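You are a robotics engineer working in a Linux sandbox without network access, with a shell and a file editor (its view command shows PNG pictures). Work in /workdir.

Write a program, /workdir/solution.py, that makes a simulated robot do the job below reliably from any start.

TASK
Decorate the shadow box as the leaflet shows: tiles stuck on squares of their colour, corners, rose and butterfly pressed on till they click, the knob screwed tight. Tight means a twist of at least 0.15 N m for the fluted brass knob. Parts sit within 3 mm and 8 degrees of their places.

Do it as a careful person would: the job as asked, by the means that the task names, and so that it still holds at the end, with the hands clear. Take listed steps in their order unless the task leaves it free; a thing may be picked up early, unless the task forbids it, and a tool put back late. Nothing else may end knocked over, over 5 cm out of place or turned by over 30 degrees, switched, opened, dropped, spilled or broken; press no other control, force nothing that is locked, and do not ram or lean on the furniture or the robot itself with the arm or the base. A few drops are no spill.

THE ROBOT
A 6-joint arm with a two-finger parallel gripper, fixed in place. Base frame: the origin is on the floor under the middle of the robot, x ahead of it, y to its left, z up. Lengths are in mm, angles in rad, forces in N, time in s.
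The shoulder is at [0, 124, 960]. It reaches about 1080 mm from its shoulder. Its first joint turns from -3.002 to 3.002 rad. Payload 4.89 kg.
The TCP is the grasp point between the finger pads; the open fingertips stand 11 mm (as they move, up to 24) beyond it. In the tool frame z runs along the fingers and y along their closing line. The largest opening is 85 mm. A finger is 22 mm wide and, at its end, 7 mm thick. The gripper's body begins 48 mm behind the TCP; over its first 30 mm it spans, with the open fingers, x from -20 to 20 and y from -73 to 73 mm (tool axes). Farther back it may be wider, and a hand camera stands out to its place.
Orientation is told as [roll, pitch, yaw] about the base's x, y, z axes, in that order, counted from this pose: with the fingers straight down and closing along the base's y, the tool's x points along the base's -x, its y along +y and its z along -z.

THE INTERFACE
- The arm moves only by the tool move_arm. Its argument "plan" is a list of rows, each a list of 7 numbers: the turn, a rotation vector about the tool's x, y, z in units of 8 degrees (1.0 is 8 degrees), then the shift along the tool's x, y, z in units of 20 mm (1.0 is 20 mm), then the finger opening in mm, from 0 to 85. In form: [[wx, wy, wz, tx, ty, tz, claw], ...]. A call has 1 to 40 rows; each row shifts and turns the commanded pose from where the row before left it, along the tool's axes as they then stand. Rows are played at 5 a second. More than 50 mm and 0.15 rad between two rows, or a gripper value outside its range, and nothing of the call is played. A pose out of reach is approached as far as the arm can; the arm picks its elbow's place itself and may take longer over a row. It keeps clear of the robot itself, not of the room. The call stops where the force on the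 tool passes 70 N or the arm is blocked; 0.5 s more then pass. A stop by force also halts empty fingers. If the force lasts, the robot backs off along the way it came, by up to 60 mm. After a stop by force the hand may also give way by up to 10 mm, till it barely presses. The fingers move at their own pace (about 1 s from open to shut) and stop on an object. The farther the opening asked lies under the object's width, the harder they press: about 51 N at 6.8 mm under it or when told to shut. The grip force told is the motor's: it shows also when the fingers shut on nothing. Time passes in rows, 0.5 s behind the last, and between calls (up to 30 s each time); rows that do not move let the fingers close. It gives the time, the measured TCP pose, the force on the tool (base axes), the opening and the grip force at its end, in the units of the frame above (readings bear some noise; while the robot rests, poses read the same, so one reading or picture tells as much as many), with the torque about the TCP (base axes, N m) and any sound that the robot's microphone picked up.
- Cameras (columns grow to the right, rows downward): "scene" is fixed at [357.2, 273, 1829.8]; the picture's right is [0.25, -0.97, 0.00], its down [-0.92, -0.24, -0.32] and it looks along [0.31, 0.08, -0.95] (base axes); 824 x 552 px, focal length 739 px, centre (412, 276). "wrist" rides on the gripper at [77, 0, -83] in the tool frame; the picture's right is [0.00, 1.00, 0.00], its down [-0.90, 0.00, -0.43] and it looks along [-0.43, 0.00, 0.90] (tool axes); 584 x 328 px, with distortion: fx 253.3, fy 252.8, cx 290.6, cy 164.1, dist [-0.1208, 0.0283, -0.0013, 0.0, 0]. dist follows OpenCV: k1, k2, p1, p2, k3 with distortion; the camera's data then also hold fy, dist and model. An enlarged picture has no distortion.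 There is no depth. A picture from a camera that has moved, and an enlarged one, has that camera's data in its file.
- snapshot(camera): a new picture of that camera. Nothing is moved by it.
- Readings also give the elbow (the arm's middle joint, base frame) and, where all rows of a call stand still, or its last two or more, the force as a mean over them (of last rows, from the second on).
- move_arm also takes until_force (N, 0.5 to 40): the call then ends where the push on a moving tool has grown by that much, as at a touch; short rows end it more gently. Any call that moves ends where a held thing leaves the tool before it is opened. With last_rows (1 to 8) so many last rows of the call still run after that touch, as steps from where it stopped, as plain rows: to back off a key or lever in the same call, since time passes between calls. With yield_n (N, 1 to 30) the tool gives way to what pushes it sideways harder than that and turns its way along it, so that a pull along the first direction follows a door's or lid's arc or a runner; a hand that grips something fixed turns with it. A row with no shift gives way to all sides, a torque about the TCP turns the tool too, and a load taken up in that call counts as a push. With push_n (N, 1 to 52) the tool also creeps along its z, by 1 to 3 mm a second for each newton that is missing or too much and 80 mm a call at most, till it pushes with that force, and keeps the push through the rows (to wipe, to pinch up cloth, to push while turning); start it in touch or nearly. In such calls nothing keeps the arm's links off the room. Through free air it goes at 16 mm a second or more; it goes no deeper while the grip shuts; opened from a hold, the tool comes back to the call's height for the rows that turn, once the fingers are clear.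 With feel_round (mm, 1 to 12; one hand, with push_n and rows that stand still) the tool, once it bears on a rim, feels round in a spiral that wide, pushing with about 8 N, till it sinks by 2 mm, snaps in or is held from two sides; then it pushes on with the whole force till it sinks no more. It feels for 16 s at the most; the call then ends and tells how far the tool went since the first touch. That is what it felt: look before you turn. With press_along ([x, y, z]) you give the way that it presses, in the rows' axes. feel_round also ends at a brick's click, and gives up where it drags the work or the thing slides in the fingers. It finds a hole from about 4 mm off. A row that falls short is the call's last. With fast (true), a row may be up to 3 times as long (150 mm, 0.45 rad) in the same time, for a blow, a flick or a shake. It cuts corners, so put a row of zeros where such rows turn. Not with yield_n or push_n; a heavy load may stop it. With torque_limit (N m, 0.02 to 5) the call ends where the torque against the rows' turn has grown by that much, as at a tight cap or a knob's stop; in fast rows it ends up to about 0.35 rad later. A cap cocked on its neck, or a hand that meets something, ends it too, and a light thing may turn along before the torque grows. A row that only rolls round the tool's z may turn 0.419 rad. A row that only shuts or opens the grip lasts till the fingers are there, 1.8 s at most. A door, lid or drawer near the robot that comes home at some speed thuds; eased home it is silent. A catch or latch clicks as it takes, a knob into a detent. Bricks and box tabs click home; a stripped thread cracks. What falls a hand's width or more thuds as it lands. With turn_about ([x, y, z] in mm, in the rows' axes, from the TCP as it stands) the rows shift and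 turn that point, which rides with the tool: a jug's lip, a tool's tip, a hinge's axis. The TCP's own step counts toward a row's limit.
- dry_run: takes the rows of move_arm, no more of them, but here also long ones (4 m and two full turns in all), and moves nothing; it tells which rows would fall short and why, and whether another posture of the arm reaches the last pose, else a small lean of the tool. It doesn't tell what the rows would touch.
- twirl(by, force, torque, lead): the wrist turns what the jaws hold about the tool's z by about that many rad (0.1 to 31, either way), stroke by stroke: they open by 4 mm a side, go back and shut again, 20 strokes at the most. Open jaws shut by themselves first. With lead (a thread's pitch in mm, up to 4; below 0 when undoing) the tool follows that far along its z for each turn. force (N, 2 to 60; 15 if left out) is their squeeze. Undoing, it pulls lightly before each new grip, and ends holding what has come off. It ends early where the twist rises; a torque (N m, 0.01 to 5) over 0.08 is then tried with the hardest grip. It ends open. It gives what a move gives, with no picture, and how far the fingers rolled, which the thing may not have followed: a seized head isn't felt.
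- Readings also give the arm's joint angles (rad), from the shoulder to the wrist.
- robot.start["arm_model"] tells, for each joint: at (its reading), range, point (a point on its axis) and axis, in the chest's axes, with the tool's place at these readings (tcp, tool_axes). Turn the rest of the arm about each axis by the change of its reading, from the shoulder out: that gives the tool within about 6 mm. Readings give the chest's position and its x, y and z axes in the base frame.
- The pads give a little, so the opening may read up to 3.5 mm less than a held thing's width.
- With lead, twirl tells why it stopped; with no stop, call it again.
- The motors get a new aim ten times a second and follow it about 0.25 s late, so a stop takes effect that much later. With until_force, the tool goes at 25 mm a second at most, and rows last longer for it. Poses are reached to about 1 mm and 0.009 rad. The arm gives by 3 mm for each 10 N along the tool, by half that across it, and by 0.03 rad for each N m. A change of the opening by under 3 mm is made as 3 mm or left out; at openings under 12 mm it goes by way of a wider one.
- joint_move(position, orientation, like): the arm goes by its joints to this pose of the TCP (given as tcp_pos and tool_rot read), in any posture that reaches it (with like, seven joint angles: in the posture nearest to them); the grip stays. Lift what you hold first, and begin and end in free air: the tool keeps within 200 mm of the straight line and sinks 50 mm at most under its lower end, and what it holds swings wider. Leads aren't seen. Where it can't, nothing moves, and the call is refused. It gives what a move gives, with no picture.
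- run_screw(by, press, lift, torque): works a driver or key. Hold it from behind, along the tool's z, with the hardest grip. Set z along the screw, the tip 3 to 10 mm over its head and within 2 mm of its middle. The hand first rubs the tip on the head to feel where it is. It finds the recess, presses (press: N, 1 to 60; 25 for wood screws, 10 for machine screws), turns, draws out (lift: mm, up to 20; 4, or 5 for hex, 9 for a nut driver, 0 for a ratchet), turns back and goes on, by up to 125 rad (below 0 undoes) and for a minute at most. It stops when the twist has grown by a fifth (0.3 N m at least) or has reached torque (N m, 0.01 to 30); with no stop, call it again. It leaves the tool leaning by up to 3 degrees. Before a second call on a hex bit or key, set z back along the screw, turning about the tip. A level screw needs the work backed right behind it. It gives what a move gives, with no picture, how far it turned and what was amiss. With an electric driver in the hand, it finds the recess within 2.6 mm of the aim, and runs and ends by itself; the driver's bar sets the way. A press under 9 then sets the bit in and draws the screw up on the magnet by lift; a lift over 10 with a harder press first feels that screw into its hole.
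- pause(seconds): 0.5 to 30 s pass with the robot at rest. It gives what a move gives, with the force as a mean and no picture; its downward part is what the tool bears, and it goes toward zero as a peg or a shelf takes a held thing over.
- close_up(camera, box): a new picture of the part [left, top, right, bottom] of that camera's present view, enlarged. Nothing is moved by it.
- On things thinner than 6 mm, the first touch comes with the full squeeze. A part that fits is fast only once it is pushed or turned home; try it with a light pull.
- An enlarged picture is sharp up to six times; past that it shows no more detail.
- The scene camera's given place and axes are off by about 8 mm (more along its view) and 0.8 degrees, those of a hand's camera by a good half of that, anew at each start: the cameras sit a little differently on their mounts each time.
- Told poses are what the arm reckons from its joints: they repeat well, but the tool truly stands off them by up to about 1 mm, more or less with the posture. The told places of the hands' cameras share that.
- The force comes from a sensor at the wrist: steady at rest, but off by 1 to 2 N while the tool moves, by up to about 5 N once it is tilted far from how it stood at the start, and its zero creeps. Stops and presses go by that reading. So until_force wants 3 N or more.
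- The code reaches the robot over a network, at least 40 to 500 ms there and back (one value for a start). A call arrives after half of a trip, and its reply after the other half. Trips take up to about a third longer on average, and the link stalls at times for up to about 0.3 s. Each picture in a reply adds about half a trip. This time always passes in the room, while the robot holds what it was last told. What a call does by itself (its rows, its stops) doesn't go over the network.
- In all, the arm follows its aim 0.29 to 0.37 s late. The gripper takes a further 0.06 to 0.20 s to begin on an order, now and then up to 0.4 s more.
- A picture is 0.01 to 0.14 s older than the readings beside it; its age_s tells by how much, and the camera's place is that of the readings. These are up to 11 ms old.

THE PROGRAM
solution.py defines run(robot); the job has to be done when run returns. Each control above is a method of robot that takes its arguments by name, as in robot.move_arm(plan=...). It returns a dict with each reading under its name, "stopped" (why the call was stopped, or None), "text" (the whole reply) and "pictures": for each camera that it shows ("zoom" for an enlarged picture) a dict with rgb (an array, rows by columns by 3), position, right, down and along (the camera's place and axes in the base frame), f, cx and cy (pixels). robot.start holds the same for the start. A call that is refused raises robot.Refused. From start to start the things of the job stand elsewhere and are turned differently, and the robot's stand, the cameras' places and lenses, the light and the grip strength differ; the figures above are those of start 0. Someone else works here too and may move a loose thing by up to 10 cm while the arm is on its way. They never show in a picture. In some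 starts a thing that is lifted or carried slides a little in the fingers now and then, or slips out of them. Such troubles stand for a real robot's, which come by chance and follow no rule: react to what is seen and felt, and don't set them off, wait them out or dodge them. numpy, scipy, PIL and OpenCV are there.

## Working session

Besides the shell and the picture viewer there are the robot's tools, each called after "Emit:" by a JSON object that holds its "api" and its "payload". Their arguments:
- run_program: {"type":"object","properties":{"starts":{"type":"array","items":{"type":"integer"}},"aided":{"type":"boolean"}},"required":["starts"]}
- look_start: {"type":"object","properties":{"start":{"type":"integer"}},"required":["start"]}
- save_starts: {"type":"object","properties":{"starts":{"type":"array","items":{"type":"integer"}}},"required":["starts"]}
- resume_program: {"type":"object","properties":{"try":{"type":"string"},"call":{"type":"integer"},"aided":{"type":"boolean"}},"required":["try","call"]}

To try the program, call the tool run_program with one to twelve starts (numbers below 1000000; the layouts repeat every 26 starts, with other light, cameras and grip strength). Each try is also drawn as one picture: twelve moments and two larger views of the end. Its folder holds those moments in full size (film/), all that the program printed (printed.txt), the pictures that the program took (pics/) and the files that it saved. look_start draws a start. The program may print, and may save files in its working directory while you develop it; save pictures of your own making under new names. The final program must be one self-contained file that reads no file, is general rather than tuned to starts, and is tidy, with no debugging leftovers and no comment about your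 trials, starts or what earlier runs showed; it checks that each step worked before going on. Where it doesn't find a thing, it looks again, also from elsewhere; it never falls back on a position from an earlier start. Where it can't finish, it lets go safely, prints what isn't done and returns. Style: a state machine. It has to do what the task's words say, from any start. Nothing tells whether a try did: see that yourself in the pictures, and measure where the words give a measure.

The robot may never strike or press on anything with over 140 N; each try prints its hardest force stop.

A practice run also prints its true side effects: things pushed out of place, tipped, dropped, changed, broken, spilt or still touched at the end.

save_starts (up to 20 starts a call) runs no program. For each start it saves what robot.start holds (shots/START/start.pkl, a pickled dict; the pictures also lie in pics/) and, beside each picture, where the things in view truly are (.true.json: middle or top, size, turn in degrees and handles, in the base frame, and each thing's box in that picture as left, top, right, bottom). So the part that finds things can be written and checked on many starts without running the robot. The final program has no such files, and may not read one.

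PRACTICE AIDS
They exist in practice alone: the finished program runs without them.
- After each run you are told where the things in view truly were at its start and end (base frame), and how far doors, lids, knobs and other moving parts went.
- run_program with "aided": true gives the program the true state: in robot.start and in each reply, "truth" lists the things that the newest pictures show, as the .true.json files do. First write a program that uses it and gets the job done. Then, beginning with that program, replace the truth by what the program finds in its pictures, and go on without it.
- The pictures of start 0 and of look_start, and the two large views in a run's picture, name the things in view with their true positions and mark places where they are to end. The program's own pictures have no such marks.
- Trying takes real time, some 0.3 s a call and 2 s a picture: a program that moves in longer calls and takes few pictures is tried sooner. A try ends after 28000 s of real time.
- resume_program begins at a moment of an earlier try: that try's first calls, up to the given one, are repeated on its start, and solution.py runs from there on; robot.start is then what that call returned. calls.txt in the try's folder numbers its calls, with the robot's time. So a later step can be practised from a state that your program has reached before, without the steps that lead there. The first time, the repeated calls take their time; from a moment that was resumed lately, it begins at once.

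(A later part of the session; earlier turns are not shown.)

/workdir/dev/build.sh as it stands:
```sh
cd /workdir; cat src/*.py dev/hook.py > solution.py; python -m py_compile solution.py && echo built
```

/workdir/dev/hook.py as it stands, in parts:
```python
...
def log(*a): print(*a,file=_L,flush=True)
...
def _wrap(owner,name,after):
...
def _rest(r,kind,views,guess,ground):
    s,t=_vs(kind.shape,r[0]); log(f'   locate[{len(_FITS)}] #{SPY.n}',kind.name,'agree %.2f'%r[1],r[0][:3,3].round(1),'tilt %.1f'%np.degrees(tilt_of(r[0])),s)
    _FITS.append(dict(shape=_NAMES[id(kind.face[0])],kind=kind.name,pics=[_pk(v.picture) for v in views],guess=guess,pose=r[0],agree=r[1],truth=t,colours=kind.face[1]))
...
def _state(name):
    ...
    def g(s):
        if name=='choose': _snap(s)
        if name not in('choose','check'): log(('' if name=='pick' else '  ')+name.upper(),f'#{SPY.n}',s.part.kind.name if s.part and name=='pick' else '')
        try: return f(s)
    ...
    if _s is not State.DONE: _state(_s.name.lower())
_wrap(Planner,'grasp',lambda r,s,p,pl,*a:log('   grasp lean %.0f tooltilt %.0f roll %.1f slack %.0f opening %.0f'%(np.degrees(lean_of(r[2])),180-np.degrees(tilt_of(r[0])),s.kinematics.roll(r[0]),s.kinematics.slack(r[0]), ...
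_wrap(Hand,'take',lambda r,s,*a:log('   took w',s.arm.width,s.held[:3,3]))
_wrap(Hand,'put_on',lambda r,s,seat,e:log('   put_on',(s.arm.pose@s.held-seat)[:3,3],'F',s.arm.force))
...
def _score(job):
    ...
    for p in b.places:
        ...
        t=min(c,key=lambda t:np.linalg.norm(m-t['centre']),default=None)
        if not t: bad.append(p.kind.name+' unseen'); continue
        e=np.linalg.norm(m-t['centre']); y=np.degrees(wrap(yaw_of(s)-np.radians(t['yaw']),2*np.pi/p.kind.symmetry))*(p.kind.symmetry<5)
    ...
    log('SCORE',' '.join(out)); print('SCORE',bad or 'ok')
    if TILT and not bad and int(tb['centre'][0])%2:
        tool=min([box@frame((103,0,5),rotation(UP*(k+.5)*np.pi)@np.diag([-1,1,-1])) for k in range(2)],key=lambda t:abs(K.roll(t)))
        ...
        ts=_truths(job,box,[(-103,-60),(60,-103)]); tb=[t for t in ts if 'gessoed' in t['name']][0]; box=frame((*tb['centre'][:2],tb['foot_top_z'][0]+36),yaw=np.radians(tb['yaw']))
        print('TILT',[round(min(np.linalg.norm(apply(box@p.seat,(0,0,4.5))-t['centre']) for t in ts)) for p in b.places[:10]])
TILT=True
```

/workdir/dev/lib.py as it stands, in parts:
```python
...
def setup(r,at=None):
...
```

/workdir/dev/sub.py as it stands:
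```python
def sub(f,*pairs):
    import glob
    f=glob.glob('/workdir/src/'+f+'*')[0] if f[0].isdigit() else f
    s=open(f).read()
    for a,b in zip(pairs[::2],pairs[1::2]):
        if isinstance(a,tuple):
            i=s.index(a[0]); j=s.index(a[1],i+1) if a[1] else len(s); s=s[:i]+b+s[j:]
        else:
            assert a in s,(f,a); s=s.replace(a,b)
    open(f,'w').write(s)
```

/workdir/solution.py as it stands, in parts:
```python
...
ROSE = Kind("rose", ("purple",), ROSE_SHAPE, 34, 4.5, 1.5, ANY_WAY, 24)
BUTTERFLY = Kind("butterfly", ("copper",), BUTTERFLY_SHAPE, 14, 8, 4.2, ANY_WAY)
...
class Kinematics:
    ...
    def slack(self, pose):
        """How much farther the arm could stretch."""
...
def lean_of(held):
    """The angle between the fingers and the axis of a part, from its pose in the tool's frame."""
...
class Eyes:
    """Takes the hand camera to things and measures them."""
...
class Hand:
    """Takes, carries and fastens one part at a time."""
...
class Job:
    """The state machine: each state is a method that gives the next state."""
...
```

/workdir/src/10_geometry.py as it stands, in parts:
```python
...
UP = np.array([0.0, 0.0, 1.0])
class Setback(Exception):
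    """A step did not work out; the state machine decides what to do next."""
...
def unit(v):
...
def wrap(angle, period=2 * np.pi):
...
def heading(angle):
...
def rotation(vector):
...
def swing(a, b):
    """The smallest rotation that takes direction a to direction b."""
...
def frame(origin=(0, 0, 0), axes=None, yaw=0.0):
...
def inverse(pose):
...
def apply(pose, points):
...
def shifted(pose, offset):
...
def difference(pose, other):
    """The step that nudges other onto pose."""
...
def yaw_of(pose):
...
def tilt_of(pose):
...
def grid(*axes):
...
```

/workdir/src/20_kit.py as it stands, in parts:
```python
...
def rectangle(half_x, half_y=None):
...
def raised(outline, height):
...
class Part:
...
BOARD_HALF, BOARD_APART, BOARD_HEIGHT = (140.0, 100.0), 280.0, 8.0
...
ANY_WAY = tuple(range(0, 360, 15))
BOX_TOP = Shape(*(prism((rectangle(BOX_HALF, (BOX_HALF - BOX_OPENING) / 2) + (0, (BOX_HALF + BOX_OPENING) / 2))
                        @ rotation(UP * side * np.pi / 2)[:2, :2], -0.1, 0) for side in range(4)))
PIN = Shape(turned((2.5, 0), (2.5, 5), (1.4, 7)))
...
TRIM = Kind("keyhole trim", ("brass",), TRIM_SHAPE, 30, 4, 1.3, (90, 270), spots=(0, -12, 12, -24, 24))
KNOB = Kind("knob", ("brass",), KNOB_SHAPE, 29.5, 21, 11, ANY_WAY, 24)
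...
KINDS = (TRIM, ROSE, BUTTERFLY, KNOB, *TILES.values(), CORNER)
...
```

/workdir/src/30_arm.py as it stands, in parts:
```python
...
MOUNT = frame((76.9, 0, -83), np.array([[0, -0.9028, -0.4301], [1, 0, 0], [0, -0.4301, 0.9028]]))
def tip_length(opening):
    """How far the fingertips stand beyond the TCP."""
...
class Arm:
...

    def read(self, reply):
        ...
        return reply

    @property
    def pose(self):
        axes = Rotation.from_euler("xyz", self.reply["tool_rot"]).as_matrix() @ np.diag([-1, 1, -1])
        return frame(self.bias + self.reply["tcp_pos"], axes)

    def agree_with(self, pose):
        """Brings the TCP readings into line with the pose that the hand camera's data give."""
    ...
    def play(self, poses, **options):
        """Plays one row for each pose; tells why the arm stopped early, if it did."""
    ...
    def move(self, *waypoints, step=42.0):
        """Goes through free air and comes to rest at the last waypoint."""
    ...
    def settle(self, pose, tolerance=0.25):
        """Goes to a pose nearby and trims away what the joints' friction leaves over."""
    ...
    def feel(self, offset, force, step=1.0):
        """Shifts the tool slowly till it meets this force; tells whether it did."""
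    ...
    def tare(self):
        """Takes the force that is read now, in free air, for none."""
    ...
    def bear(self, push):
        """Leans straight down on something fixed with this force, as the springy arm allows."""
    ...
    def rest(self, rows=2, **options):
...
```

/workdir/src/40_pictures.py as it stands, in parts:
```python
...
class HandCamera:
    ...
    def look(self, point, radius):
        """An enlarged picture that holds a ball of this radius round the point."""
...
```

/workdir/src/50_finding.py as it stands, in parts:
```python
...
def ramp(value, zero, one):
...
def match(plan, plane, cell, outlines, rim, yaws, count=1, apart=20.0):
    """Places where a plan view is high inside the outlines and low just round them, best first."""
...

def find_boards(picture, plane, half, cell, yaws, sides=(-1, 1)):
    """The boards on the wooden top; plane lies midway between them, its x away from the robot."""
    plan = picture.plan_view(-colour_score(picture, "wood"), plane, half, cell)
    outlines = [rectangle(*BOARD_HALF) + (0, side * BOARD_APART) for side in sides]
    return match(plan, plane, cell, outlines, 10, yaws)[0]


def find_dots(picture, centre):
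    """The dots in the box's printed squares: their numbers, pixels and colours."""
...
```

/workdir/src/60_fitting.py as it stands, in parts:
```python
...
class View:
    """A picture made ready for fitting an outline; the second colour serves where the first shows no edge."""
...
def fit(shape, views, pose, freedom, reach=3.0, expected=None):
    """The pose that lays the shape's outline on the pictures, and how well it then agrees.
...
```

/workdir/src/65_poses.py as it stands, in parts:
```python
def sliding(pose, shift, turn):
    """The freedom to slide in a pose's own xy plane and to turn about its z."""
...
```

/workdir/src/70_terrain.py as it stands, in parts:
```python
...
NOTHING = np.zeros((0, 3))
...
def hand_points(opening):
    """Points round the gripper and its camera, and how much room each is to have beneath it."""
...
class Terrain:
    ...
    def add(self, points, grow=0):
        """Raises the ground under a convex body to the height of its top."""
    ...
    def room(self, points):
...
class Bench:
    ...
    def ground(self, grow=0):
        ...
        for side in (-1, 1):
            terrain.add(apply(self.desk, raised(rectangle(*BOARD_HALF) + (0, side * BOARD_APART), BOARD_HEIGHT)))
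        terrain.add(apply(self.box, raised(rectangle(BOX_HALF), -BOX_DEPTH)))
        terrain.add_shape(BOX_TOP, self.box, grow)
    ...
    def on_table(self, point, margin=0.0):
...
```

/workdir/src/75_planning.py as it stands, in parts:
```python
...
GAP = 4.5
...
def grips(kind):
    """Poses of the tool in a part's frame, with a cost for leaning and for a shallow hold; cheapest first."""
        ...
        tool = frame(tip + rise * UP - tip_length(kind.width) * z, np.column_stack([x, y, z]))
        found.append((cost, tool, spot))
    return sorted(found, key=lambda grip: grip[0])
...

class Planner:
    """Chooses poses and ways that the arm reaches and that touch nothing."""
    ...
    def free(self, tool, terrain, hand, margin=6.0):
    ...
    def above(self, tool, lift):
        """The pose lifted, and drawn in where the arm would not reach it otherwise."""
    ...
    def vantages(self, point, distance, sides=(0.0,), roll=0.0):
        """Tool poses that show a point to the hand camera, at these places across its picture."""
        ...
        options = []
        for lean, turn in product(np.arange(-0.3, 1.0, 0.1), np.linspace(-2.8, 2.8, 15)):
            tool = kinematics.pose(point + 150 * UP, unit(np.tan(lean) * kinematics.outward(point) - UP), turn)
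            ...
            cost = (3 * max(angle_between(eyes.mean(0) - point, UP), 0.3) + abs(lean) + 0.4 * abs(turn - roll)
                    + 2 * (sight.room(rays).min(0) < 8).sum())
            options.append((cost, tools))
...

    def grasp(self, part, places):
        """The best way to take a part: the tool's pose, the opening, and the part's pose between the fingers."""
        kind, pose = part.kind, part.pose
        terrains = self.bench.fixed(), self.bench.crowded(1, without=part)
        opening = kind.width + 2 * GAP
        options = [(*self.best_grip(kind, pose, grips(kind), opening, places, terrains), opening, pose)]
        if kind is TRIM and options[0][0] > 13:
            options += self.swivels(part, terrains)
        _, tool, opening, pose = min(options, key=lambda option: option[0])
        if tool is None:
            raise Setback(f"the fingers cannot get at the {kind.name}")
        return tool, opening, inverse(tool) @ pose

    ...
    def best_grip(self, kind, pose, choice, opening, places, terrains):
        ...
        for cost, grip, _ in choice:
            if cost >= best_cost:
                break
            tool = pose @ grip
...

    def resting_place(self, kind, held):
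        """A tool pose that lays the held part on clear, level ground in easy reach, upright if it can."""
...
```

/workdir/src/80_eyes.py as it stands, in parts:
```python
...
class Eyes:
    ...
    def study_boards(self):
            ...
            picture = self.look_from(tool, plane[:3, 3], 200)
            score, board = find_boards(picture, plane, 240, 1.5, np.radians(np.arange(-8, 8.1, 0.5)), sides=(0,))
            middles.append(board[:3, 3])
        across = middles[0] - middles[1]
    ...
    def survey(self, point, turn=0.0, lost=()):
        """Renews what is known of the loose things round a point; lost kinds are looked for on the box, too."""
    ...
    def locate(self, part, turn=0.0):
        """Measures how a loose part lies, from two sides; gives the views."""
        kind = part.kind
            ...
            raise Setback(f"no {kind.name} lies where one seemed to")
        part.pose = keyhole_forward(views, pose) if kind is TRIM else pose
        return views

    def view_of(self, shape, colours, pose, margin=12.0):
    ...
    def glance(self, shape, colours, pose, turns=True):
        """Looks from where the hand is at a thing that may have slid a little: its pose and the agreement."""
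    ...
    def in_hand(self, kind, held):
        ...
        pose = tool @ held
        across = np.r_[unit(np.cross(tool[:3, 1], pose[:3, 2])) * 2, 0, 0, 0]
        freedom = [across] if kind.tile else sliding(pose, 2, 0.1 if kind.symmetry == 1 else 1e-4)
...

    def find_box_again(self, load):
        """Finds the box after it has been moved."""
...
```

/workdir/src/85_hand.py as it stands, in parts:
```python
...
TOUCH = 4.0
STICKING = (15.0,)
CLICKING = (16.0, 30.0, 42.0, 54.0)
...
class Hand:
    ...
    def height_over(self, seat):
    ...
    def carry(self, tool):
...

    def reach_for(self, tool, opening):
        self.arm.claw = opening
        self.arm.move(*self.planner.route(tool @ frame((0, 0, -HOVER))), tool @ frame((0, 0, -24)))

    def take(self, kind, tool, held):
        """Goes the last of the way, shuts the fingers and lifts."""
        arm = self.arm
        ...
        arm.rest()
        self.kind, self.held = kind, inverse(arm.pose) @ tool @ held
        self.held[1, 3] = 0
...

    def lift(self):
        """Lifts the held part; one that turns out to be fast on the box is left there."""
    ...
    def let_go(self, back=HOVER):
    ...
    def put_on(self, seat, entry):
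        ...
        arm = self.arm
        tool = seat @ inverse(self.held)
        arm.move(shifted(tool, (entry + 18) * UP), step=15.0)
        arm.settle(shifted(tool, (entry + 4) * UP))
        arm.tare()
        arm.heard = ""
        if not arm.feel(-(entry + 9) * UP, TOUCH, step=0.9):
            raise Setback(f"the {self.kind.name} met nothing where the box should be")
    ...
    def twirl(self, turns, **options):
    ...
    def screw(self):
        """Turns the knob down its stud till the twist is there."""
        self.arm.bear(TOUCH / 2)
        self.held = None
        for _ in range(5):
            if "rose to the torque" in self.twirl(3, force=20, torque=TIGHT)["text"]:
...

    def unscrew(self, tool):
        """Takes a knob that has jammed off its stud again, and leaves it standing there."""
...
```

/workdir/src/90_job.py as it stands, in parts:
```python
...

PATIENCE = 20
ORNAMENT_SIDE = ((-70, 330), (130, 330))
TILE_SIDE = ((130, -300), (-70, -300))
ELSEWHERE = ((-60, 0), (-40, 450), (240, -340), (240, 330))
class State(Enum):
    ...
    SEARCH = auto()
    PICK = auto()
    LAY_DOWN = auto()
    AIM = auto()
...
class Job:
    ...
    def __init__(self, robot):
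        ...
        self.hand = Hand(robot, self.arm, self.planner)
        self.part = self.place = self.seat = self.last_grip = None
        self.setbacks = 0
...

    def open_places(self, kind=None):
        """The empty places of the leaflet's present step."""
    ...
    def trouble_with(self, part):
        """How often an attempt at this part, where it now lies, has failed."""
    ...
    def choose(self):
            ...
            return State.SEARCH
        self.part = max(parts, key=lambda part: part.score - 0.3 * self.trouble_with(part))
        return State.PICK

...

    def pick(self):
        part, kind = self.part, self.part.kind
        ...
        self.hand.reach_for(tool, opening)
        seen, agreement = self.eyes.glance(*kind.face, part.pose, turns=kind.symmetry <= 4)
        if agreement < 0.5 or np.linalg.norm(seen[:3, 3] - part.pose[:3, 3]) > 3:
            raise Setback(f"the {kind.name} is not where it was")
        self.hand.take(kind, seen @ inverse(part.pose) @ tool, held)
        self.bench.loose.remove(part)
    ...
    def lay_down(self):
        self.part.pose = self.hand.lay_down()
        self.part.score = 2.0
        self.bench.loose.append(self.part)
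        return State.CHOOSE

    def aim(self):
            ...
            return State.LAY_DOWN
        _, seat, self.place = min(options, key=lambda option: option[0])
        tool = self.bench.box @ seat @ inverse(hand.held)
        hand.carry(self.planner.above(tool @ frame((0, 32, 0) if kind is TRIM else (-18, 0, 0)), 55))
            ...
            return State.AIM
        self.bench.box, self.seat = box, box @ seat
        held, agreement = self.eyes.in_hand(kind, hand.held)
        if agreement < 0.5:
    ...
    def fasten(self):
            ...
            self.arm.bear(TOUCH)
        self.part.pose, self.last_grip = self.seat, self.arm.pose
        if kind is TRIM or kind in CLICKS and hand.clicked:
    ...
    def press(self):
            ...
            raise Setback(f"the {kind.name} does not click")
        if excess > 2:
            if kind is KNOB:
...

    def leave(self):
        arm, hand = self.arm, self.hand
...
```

```bash
cd /workdir; cp -r src tmp/src_024; python3 - <<'E'
exec(open('dev/sub.py').read())
sub('20', '''
    @property
    def round(self):
        return len(self.closings) > 4
''','')
sub('50', '''def find_boards(picture, plane, half, cell, yaws, sides=(-1, 1)):
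    """The boards on the wooden top; plane lies midway between them, its x away from the robot."""''','''def find_boards(picture, plane, half, cell, yaws, sides=(-1, 1)):
    """The boards on the wooden top; plane lies about midway between them, its x away from the robot."""''',
'''    return match(plan, plane, cell, outlines, 10, yaws)[0]


def find_dots''','''    return max(match(plan, plane, cell, outlines, 10, yaws, count=8, apart=60),
               key=lambda hit: hit[0] - ramp(np.linalg.norm(hit[1][:3, 3] - plane[:3, 3]), 130, 200))


def find_dots''')
sub('70', '''            terrain.add(apply(self.desk, raised(rectangle(*BOARD_HALF) + (0, side * BOARD_APART), BOARD_HEIGHT)))
''','''            board = raised(rectangle(*BOARD_HALF) + (0, side * BOARD_APART), BOARD_HEIGHT)
            terrain.add(apply(self.desk, board), max(grow - 1, 0))
''')
sub('75', '        found.append((cost, tool, spot))','        found.append((cost, tool))',
'''class Planner:''','''def dragged(pose, spot, shift):
    """Where a part comes to lie when it is drawn by this spot on its x axis."""
    pivot = np.array([-0.65 * spot, 0, 0])
    lever = apply(pose, (spot, 0, 0)) - apply(pose, pivot)
    turn = swing(lever * [1, 1, 0], (lever + shift) * [1, 1, 0])
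    return frame(apply(pose, (spot, 0, 0)) + shift, turn @ pose[:3, :3]) @ frame((-spot, 0, 0))


class Planner:''',
('        for lean, turn in product(np.arange(-0.3, 1.0, 0.1)','            eyes = '),
'''        for lean, turn, far in product(np.arange(-0.3, 1.0, 0.1), np.linspace(-2.8, 2.8, 15), (1, 1.3, 1.7)):
            tool = kinematics.pose(point + 150 * UP, unit(np.tan(lean) * kinematics.outward(point) - UP), turn)
            tools = [shifted(tool, point - apply(tool @ MOUNT, far * distance * unit((side / far, -0.18, 1))))
                     for side in sides]
''',
'+ 2 * (sight.room(rays).min(0) < 8).sum())','+ 2 * (sight.room(rays).min(0) < 8).sum() + 6 * far)',
('    def grasp(self, part, places):','            if cost >= best_cost:\n'),
'''    def grasp(self, part, places):
        """The tool pose in which a part is best taken, if the fingers can get at it."""
        terrains = self.bench.fixed(), self.bench.crowded(3, without=part)
        return self.best_grip(part.kind, part.pose, places, terrains)[1]

    def best_grip(self, kind, pose, places, terrains, best_cost=np.inf):
        """The cost and the tool pose of the best grip; best is one that also serves to put the part on."""
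        fixed, crowded = terrains
        hand, shut = hand_points(kind.width + 2 * GAP), hand_points(kind.width)
        best = None
        for cost, grip in grips(kind):
''',
'''    def resting_place(''','''    def fingertips_on(self, point, shift, terrain):
        """The most upright tool pose in which the shut fingertips can touch a point and be shifted from there."""
        kinematics, hand = self.kinematics, hand_points(0)
        for lean, side, roll in product(np.arange(0, 0.8, 0.15), (0, 0.8, -0.8), (0, 0.8, -0.8, 1.57, -1.57, 2.4, -2.4)):
            outward = rotation(UP * side) @ kinematics.outward(point)
            tool = kinematics.pose(point, unit(np.tan(lean) * outward - UP), roll)
            tips = apply(tool, grid([-11, 11], [-7, 7], [tip_length(0)]))
            tool = shifted(tool, point - tips[tips[:, 2] < tips[:, 2].min() + 0.5].mean(0))
            if all(self.free(shifted(tool, step), terrain, hand) for step in (UP, 30 * UP, shift / 2 + UP, shift + UP)):
                return tool
        return None

    def drag(self, part):
        """How to slide a part to where the fingers can get at it: the tool's pose, its shift and the part's new pose."""
        kind = part.kind
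        terrains = self.bench.fixed(), self.bench.crowded(3, without=part)
        obstacles = self.bench.crowded(0, without=part)
        rim = kind.shape.points[::4]
        best_cost, best = np.inf, None
        for length, spot, way in product((25, 45), (-48, 0, 48) if kind is TRIM else (0,), np.radians(ANY_WAY[::2])):
            shift = length * heading(way)
            sweep = [dragged(part.pose, spot, shift * share) for share in (0.25, 0.5, 0.75, 1)]
            in_the_way = np.clip(-obstacles.room(np.array([apply(pose, rim) for pose in sweep])) - 1.5, 0, 10).mean()
            cost = length / 15 + 30 * in_the_way
            if cost >= best_cost or not self.bench.on_table(sweep[-1][:3, 3], 25):
                continue
            top = apply(part.pose, (spot, 0, kind.shape.height))
            tool = self.fingertips_on(top, shift, obstacles)
            if tool is not None:
                grip_cost, grip = self.best_grip(kind, sweep[-1], [], terrains, best_cost - cost)
                if grip is not None:
                    best_cost, best = cost + grip_cost, (tool, shift, sweep[-1])
        if best is None:
            raise Setback(f"the fingers cannot get at the {kind.name}")
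        return best

    def resting_place(''')
sub('80', '            score, board = find_boards(picture, plane, 240, 1.5, np.radians(np.arange(-8, 8.1, 0.5)), sides=(0,))\n','            board = find_boards(picture, plane, 240, 1.5, np.radians(np.arange(-8, 8.1, 0.5)), sides=(0,))[1]\n',
'"""Measures how a loose part lies, from two sides; gives the views."""','"""Measures how a loose part lies, from two sides."""',
'''pose) if kind is TRIM else pose
        return views
''','''pose) if kind is TRIM else pose
''',
('        across = np.r_[unit(np.cross(tool[:3, 1]','    def find_box_again'),
'''        axes = np.column_stack([np.cross(tool[:3, 1], pose[:3, 2]), tool[:3, 1], pose[:3, 2]])
        level = sliding(frame(axes=axes), 2, 0.1 if kind.symmetry == 1 else 1e-4) * [[1], [0.05], [1]]
        seen, agreement = fit(kind.shape, [view], pose, level, 2.0)
        sunk, better = fit(kind.shape, [view], pose, np.vstack([level, np.r_[4 * UP, 0, 0, 0]]), 2.5)
        if better > agreement + 0.06:
            seen, agreement = sunk, better
        return inverse(tool) @ seen, agreement

    def on_seat(self, kind, seat):
        """The pose of a part that was put on a seat, and the agreement."""
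        picture = self.camera.look(apply(seat, kind.shape.middle), kind.shape.radius + 12)
        freedom = sliding(seat, 2, 0.1 if kind.symmetry <= 4 else 1e-4)
        return max((fit(shape, [View(picture, colours)], seat, freedom, 2.0)
                    for shape, colours in {kind.face, (kind.shape, kind.colours)}), key=lambda found: found[1])

    def box_near(self, place):
        """The box's pose as it shows from here round a place, unless it has been moved."""
        box = self.bench.box
        view = View(self.camera.look(apply(box, place.seat[:3, 3]), 400), ("light",))
        box, agreement = fit(BOX_TOP, [view], box, sliding(box, 3, 0.02), 3.0)
        return box if agreement > 0.5 else None

    def box_by_pin(self, box, place):
        """The box's pose, made exact at a place by the pin there."""
        if not place.pin:
            return box
        pin = box @ place.seat @ frame(place.pin)
        seen, agreement = self.glance(PIN, ("dark",), pin, turns=False)
        return shifted(box, seen[:3, 3] - pin[:3, 3]) if agreement > 0.8 else box

''')
sub('85', '''    def reach_for(self, tool, opening):
        self.arm.claw = opening
''','''    def reach_for(self, tool, opening):
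        self.arm.claw = opening
''',
'''    def take(self, kind, tool, held):
        """Goes the last of the way, shuts the fingers and lifts."""''','''    def take(self, kind, tool, pose):
        """Goes the last of the way to a part that lies in this pose, shuts the fingers and lifts."""''',
'inverse(arm.pose) @ tool @ held','inverse(arm.pose) @ pose',
'''    def lift(self):''','''    def drag(self, tool, shift):
        """Sets the shut fingertips on a part and slides it along."""
        arm = self.arm
        arm.grip(0)
        self.carry(shifted(tool, 15 * UP))
        arm.tare()
        if not arm.feel(-20 * UP, TOUCH, step=1.5):
            raise Setback("the fingertips met nothing")
        arm.bear(DRAGGING)
        arm.play([shifted(arm.aim, shift * share) for share in np.linspace(0, 1, 20)], push_n=DRAGGING,
                 press_along=(-arm.aim[2, :3]).tolist())
        arm.move(self.planner.above(arm.aim, 30), step=6.0)

    def lift(self):''',
'STICKING = (15.0,)','DRAGGING = 5.0\nSTICKING = (15.0,)',
('        if not arm.feel(-(entry + 9) * UP','    @property\n    def clicked'),
'''        self.lower_onto(seat)
        if entry and self.height_over(seat) > highest:
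            arm.rest(push_n=10, feel_round=5)
            arm.bear(TOUCH)
        if self.height_over(seat) > highest:
            raise Setback(f"the {self.kind.name} does not go down to its seat")

    def lower_onto(self, seat):
        """Lowers the part till it is borne; a mere brush with a pin does not count."""
        arm = self.arm
        for _ in range(4):
            if not arm.feel(-(self.height_over(seat) + 6) * UP, TOUCH, step=0.9):
                raise Setback(f"the {self.kind.name} met nothing where the box should be")
            arm.rest()
            if arm.force[2] > 2 or self.height_over(seat) < 3:
                break
        arm.bear(1.5 * TOUCH)

''',
'''        tool = seat @ inverse(self.held)
        arm.move(shifted(tool, (entry + 18)''','''        tool = seat @ inverse(self.held)
        highest = entry - 3 if self.kind is KNOB else 4 if entry else 3
        arm.move(shifted(tool, (entry + 18)''',
'''        arm.settle(shifted(tool, (entry + 4) * UP))''','''        arm.settle(shifted(tool, max(entry + 4, 11) * UP))''',
('    def unscrew(self, tool):',None),
'''    def unscrew(self, tool, held):
        """Takes a knob that has jammed off its stud again."""
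        arm = self.arm
        arm.claw = KNOB.width + 2 * GAP
        arm.move(tool, step=8.0)
        for _ in range(6):
            self.twirl(-3, force=50)
            if arm.width < KNOB.width + 2:
                self.held = held
                arm.grip(KNOB.width - 10)
                return


''',
'''        self.arm.bear(TOUCH / 2)
        self.held = None
''','''        self.arm.bear(TOUCH / 2)
''')
sub('90', '    PICK = auto()\n','    LOCATE = auto()\n    DRAG = auto()\n    PICK = auto()\n',
'''part.score - 0.3 * self.trouble_with(part))
        return State.PICK''','''part.score - 0.3 * self.trouble_with(part))
        return State.LOCATE''',
('    def pick(self):','        seen, agreement = self.eyes.glance(*kind.face'),
'''    def locate(self):
        self.arm.claw = 85.0
        self.eyes.locate(self.part, (0, 1.6, -1.6, 2.8)[self.trouble_with(self.part)])
        return State.PICK

    def drag(self):
        tool, shift, pose = self.planner.drag(self.part)
        self.hand.drag(tool, shift)
        self.troubles.append(Part(self.part.kind, self.part.pose))
        self.part.pose, self.part.score = pose, SURE
        return State.CHOOSE

    def pick(self):
        part, kind = self.part, self.part.kind
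        tool = self.planner.grasp(part, self.open_places(kind))
        if tool is None:
            return State.DRAG
        self.hand.reach_for(tool, kind.width + 2 * GAP)
''',
'seen @ inverse(part.pose) @ tool, held)','seen @ inverse(part.pose) @ tool, seen)',
'''        self.part.pose = self.hand.lay_down()
        self.part.score = 2.0
        self.bench.loose.append(self.part)
''','''        self.bench.loose.append(Part(self.part.kind, self.hand.lay_down(), SURE))
''',
'PATIENCE = 20\n','PATIENCE = 20\nSURE = 2.0  # the score of a part that the robot itself has just put somewhere\n',
'''        _, seat, self.place = min(options, key=lambda option: option[0])
        tool = self.bench.box @ seat @ inverse(hand.held)''','''        _, self.way_round, self.place = min(options, key=lambda option: option[0])
        tool = self.seat @ inverse(hand.held)''',
'''        self.bench.box, self.seat = box, box @ seat
''','''        self.bench.box = self.eyes.box_by_pin(box, self.place)
''',
'self.part = self.place = self.seat = self.last_grip = None','self.part = self.place = self.way_round = self.last_grip = None',
'''    def open_places(self''','''    @property
    def seat(self):
        """The pose that the present part is to have."""
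        return self.bench.box @ self.way_round

    def open_places(self''',
'self.part.pose, self.last_grip = self.seat, self.arm.pose','self.part.pose, self.last_grip = self.seat, (self.arm.pose, hand.held)',
('        if excess > 2:','    def leave(self):'),
'''        if excess > (4.5 if kind is KNOB else 2.5):
            if kind is KNOB:
                hand.unscrew(*self.last_grip)
            raise Setback(f"the {kind.name} stands too high")
        return State.CHECK

    def check(self):
        kind = self.part.kind
        box = self.eyes.box_near(self.place)
        if box is None:
            self.eyes.find_box_again(NOTHING)
        else:
            self.bench.box = box
        seen, agreement = self.eyes.on_seat(kind, self.seat)
        error = difference(seen, self.seat)
        off = np.linalg.norm(error[:3]) > (2.3 if kind.tile else 4) or abs(error[5]) > np.radians(7)
        if off or agreement < 0.2:
            if agreement > 0.3:
                self.bench.loose.append(Part(kind, seen, SURE))
                self.part = None
            raise Setback(f"the {kind.name} does not sit in its place")
        self.place.done = True
        self.setbacks = self.searches = 0
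        return State.CHOOSE

    def recover(self):
        arm, hand, part = self.arm, self.hand, self.part
        if not self.bench.places:
            return State.FIND_BOX
        if part is not None:
            last_seen = part.pose if hand.held is None else arm.pose @ hand.held
            if hand.holding:
                hand.lift()
                self.lay_down()
            else:
                self.troubles.append(Part(part.kind, part.pose))
                hand.let_go()
            self.part, arm.claw = None, 85.0
            self.eyes.survey(last_seen[:3, 3], lost={place.kind for place in self.open_places()})
        return State.CHOOSE

''')
E
cat > dev/t13.py <<'E'
exec(open('/workdir/dev/lib.py').read())
for r,i,at in (('136',46,336),('137',49,361),('132',78,560),('133',76,519),('140',77,519),('142',82,600),('140',25,190)):
    d,arm,b,P=setup('024_start'+r,at); f=d['fits'][i]; kind=[k for k in KINDS if k.name==f['kind']][0]
    part=min(b.loose,key=lambda p:np.linalg.norm(p.pose[:3,3]-f['pose'][:3,3])); t=time.time(); v=P.vantages(apply(part.pose,kind.shape.middle),205+kind.shape.radius,(-.5,.5),0); t1=time.time(); part.pose=f['pose']
    g=P.grasp(part,[]); tool,shift,pose=P.drag(part); t2=time.time(); part.pose=pose; g2=P.grasp(part,[])
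    print(r,kind.name,'grasp',g is not None and round(180-np.degrees(tilt_of(g))),'| drag tilt %.0f roll %.1f'%(180-np.degrees(tilt_of(tool)),arm.kinematics.roll(tool)),'at',apply(inverse(f['pose'])@tool,(0,0,24)).round(),'shift',(shift@b.desk[:3,:3]).round(),'turn %.0f'%np.degrees(wrap(yaw_of(pose)-yaw_of(f['pose']))),'then',round(180-np.degrees(tilt_of(g2))),'t %.1f %.1f'%(t1-t,t2-t1))
E
python3 dev/t13.py
```

```text
136 teal tile grasp False | drag tilt 0 roll 1.6 at [0. 0. 9.] shift [ -0. -45.   0.] turn 0 then 0 t 0.1 0.9
137 pink tile grasp False | drag tilt 9 roll -1.6 at [ 9. -9. 11.] shift [  9. -44.   0.] turn 0 then 0 t 0.1 1.5
132 keyhole trim grasp False | drag tilt 17 roll 0.0 at [ 52. -12.  10.] shift [-23. -39.   0.] turn 31 then 16 t 0.1 5.2
133 keyhole trim grasp False | drag tilt 17 roll 1.6 at [-52.  12.   8.] shift [-23. -39.   0.] turn 25 then 13 t 0.1 5.2
140 keyhole trim grasp False | drag tilt 26 roll 0.0 at [ 47. -12.  11.] shift [-23. -38.   0.] turn 24 then 21 t 0.2 4.3Traceback (most recent call last):
  File "/workdir/dev/t13.py", line 5, in <module>
    g=P.grasp(part,[]); tool,shift,pose=P.drag(part); t2=time.time(); part.pose=pose; g2=P.grasp(part,[])
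                                        ~~~~~~^^^^^^
  File "/workdir/src/75_planning.py", line 185, in drag
    raise Setback(f"the fingers cannot get at the {kind.name}")
Setback: the fingers cannot get at the keyhole trim
```

```bash
cd /workdir; python3 - <<'E'
exec(open('/workdir/dev/lib.py').read())
d,arm,b,P=setup('024_start142',600); f=d['fits'][82]; kind=TRIM
part=min(b.loose,key=lambda p:np.linalg.norm(p.pose[:3,3]-f['pose'][:3,3])); part.pose=f['pose']
T=b.fixed(),b.crowded(3,without=part); O=b.crowded(0,without=part); rim=kind.shape.points[::4]
for length,spot,way in product((45,70),(-48,48),np.radians(ANY_WAY[::2])):
    sh=length*heading(way); sw=[dragged(part.pose,spot,sh*s) for s in (.25,.5,.75,1)]
    w=np.clip(-O.room(np.array([apply(p,rim) for p in sw]))-1.5,0,10).mean()
    if w<0.3: print(length,spot,round(np.degrees(way)),'%.2f'%w,'yaw %.0f'%np.degrees(wrap(yaw_of(sw[-1]),np.pi)),P.fingertips_on(apply(part.pose,(spot,0,6)),sh,O) is not None,'%.1f'%P.best_grip(kind,sw[-1],[],T)[0])
E
```

```text
45 -48 0 0.00 yaw -25 False inf
45 -48 30 0.00 yaw -15 False inf
45 -48 60 0.02 yaw -7 False inf
45 -48 210 0.00 yaw -73 False inf
45 -48 240 0.00 yaw -66 False inf
45 -48 270 0.00 yaw -57 False inf
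45 -48 300 0.00 yaw -47 False inf
45 -48 330 0.00 yaw -36 False inf
45 48 0 0.00 yaw -72 True inf
45 48 30 0.28 yaw -73 False inf
45 48 150 0.24 yaw -36 True inf
45 48 270 0.00 yaw -4 True inf
45 48 300 0.00 yaw -15 True inf
45 48 330 0.00 yaw -50 True inf
70 -48 0 0.00 yaw -21 False inf
70 -48 30 0.00 yaw -7 False inf
70 -48 60 0.00 yaw 6 False inf
70 -48 210 0.00 yaw -89 False inf
70 -48 240 0.00 yaw -76 False inf
70 -48 270 0.00 yaw -63 False inf
70 -48 300 0.00 yaw -49 False inf
70 -48 330 0.00 yaw -35 False inf
70 48 0 0.00 yaw 80 False inf
70 48 150 0.24 yaw -35 True inf
70 48 270 0.00 yaw 18 True 9.9
70 48 300 0.00 yaw 22 True 12.6
70 48 330 0.00 yaw -86 True inf
```

```bash
cd /workdir; python3 - <<'E'
exec(open('dev/sub.py').read())
sub('75','product(np.arange(0, 0.8, 0.15), (0, 0.8, -0.8)','product(np.arange(0, 1.1, 0.15), (0, 0.8, -0.8)','product((25, 45), (-48','product((25, 45, 70), (-48',
('                grip_cost, grip = self.best_grip(kind, sweep[-1]','        if best is None:'),
'''                still_out_of_reach = 20 + np.linalg.norm(sweep[-1][:3, 3] - self.kinematics.base) / 5
                cost += self.best_grip(kind, sweep[-1], [], terrains, min(best_cost, still_out_of_reach))[0]
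                if cost < best_cost:
                    best_cost, best = cost, (tool, shift, sweep[-1])
''')
sub('dev/hook.py',"'' if name=='pick' else '  ')+name.upper(),f'#{SPY.n}',s.part.kind.name if s.part and name=='pick' else ''","'' if name=='locate' else '  ')+name.upper(),f'#{SPY.n}',s.part.kind.name if s.part and name=='locate' else ''",
"name not in('choose','check')","name not in('choose','check','pick')",
("_wrap(Planner,'grasp'","_wrap(Hand,'take'"),
'''_wrap(Planner,'grasp',lambda r,s,p,pl,*a:r is not None and log('   grasp lean %.0f tooltilt %.0f roll %.1f slack %.0f'%(np.degrees(lean_of(inverse(r)@p.pose)),180-np.degrees(tilt_of(r)),s.kinematics.roll(r),s.kinematics.slack(r))))
_wrap(Planner,'drag',lambda r,s,p:log('   drag tooltilt %.0f'%(180-np.degrees(tilt_of(r[0]))),r[1],'to',r[2][:3,3],'yaw %.0f -> %.0f'%(np.degrees(yaw_of(p.pose)),np.degrees(yaw_of(r[2])))))
''',
"'tilt %.1f'%np.degrees(tilt_of(r[0])),s)","'yaw %.0f tilt %.1f'%(np.degrees(yaw_of(r[0])),np.degrees(tilt_of(r[0]))),s)",
"if not t: bad.append(p.kind.name+' unseen'); continue","if not t: continue",
"if TILT and not bad and int(tb['centre'][0])%2:","if TILT and not bad and all(p.done for p in b.places):",
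"for p in b.places[:10]])\nTILT=True","""for p in b.places if p.kind.tile])
TILT=True
""")
open('dev/short.py','w').write('''
_survey=Job.survey
def _s(j):
    r=_survey(j); b=j.bench
    b.places=b.places[1:3]+b.places[14:]
    for p in b.loose:
        if p.kind.tile: p.score+=apply(inverse(b.desk),p.pose[:3,3])[0]/300
    return r
Job.survey=_s
_once=set()
def once(k):
    if k in _once: return False
    _once.add(k); log('  FORCED',k); return True
_on_seat=Eyes.on_seat
def _o(s,kind,seat):
    seen,a=_on_seat(s,kind,seat)
    return (shifted(seen,np.array([3,0,0])) if kind.tile and once('check') else seen),a
Eyes.on_seat=_o
_pwf=Hand.press_with_fingertips
def _p(s,seat,pushes):
    e=_pwf(s,seat,pushes)
    return e+8 if s.kind is KNOB and int(seat[0,3])%2 and once('jam') else e
Hand.press_with_fingertips=_p
_bn=Eyes.box_near
def _b(s,place):
    if s.arm.width<40 and (place.kind in (ROSE,BUTTERFLY) or place.kind.tile and sum(p.done for p in s.bench.places)==1) and once('drop'+place.kind.name):
        c=s.arm.claw; s.arm.grip(c+20); s.arm.grip(c); raise Setback('forced drop')
    return _bn(s,place)
Eyes.box_near=_b
''')
E
python3 dev/t13.py | tail -2; cat dev/build.sh; sh dev/build.sh; cat dev/short.py >> solution.py; python3 -c "import solution"
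```

```text
142 keyhole trim grasp False | drag tilt 34 roll 0.0 at [ 53. -10.  12.] shift [  0. -70.   0.] turn 57 then 25 t 0.2 6.3
140 pink tile grasp False | drag tilt 0 roll 0.0 at [0. 0. 9.] shift [-13. -21.   0.] turn 0 then 0 t 0.1 2.1
cd /workdir; cat src/*.py dev/hook.py > solution.py; python -m py_compile solution.py && echo built
built
```

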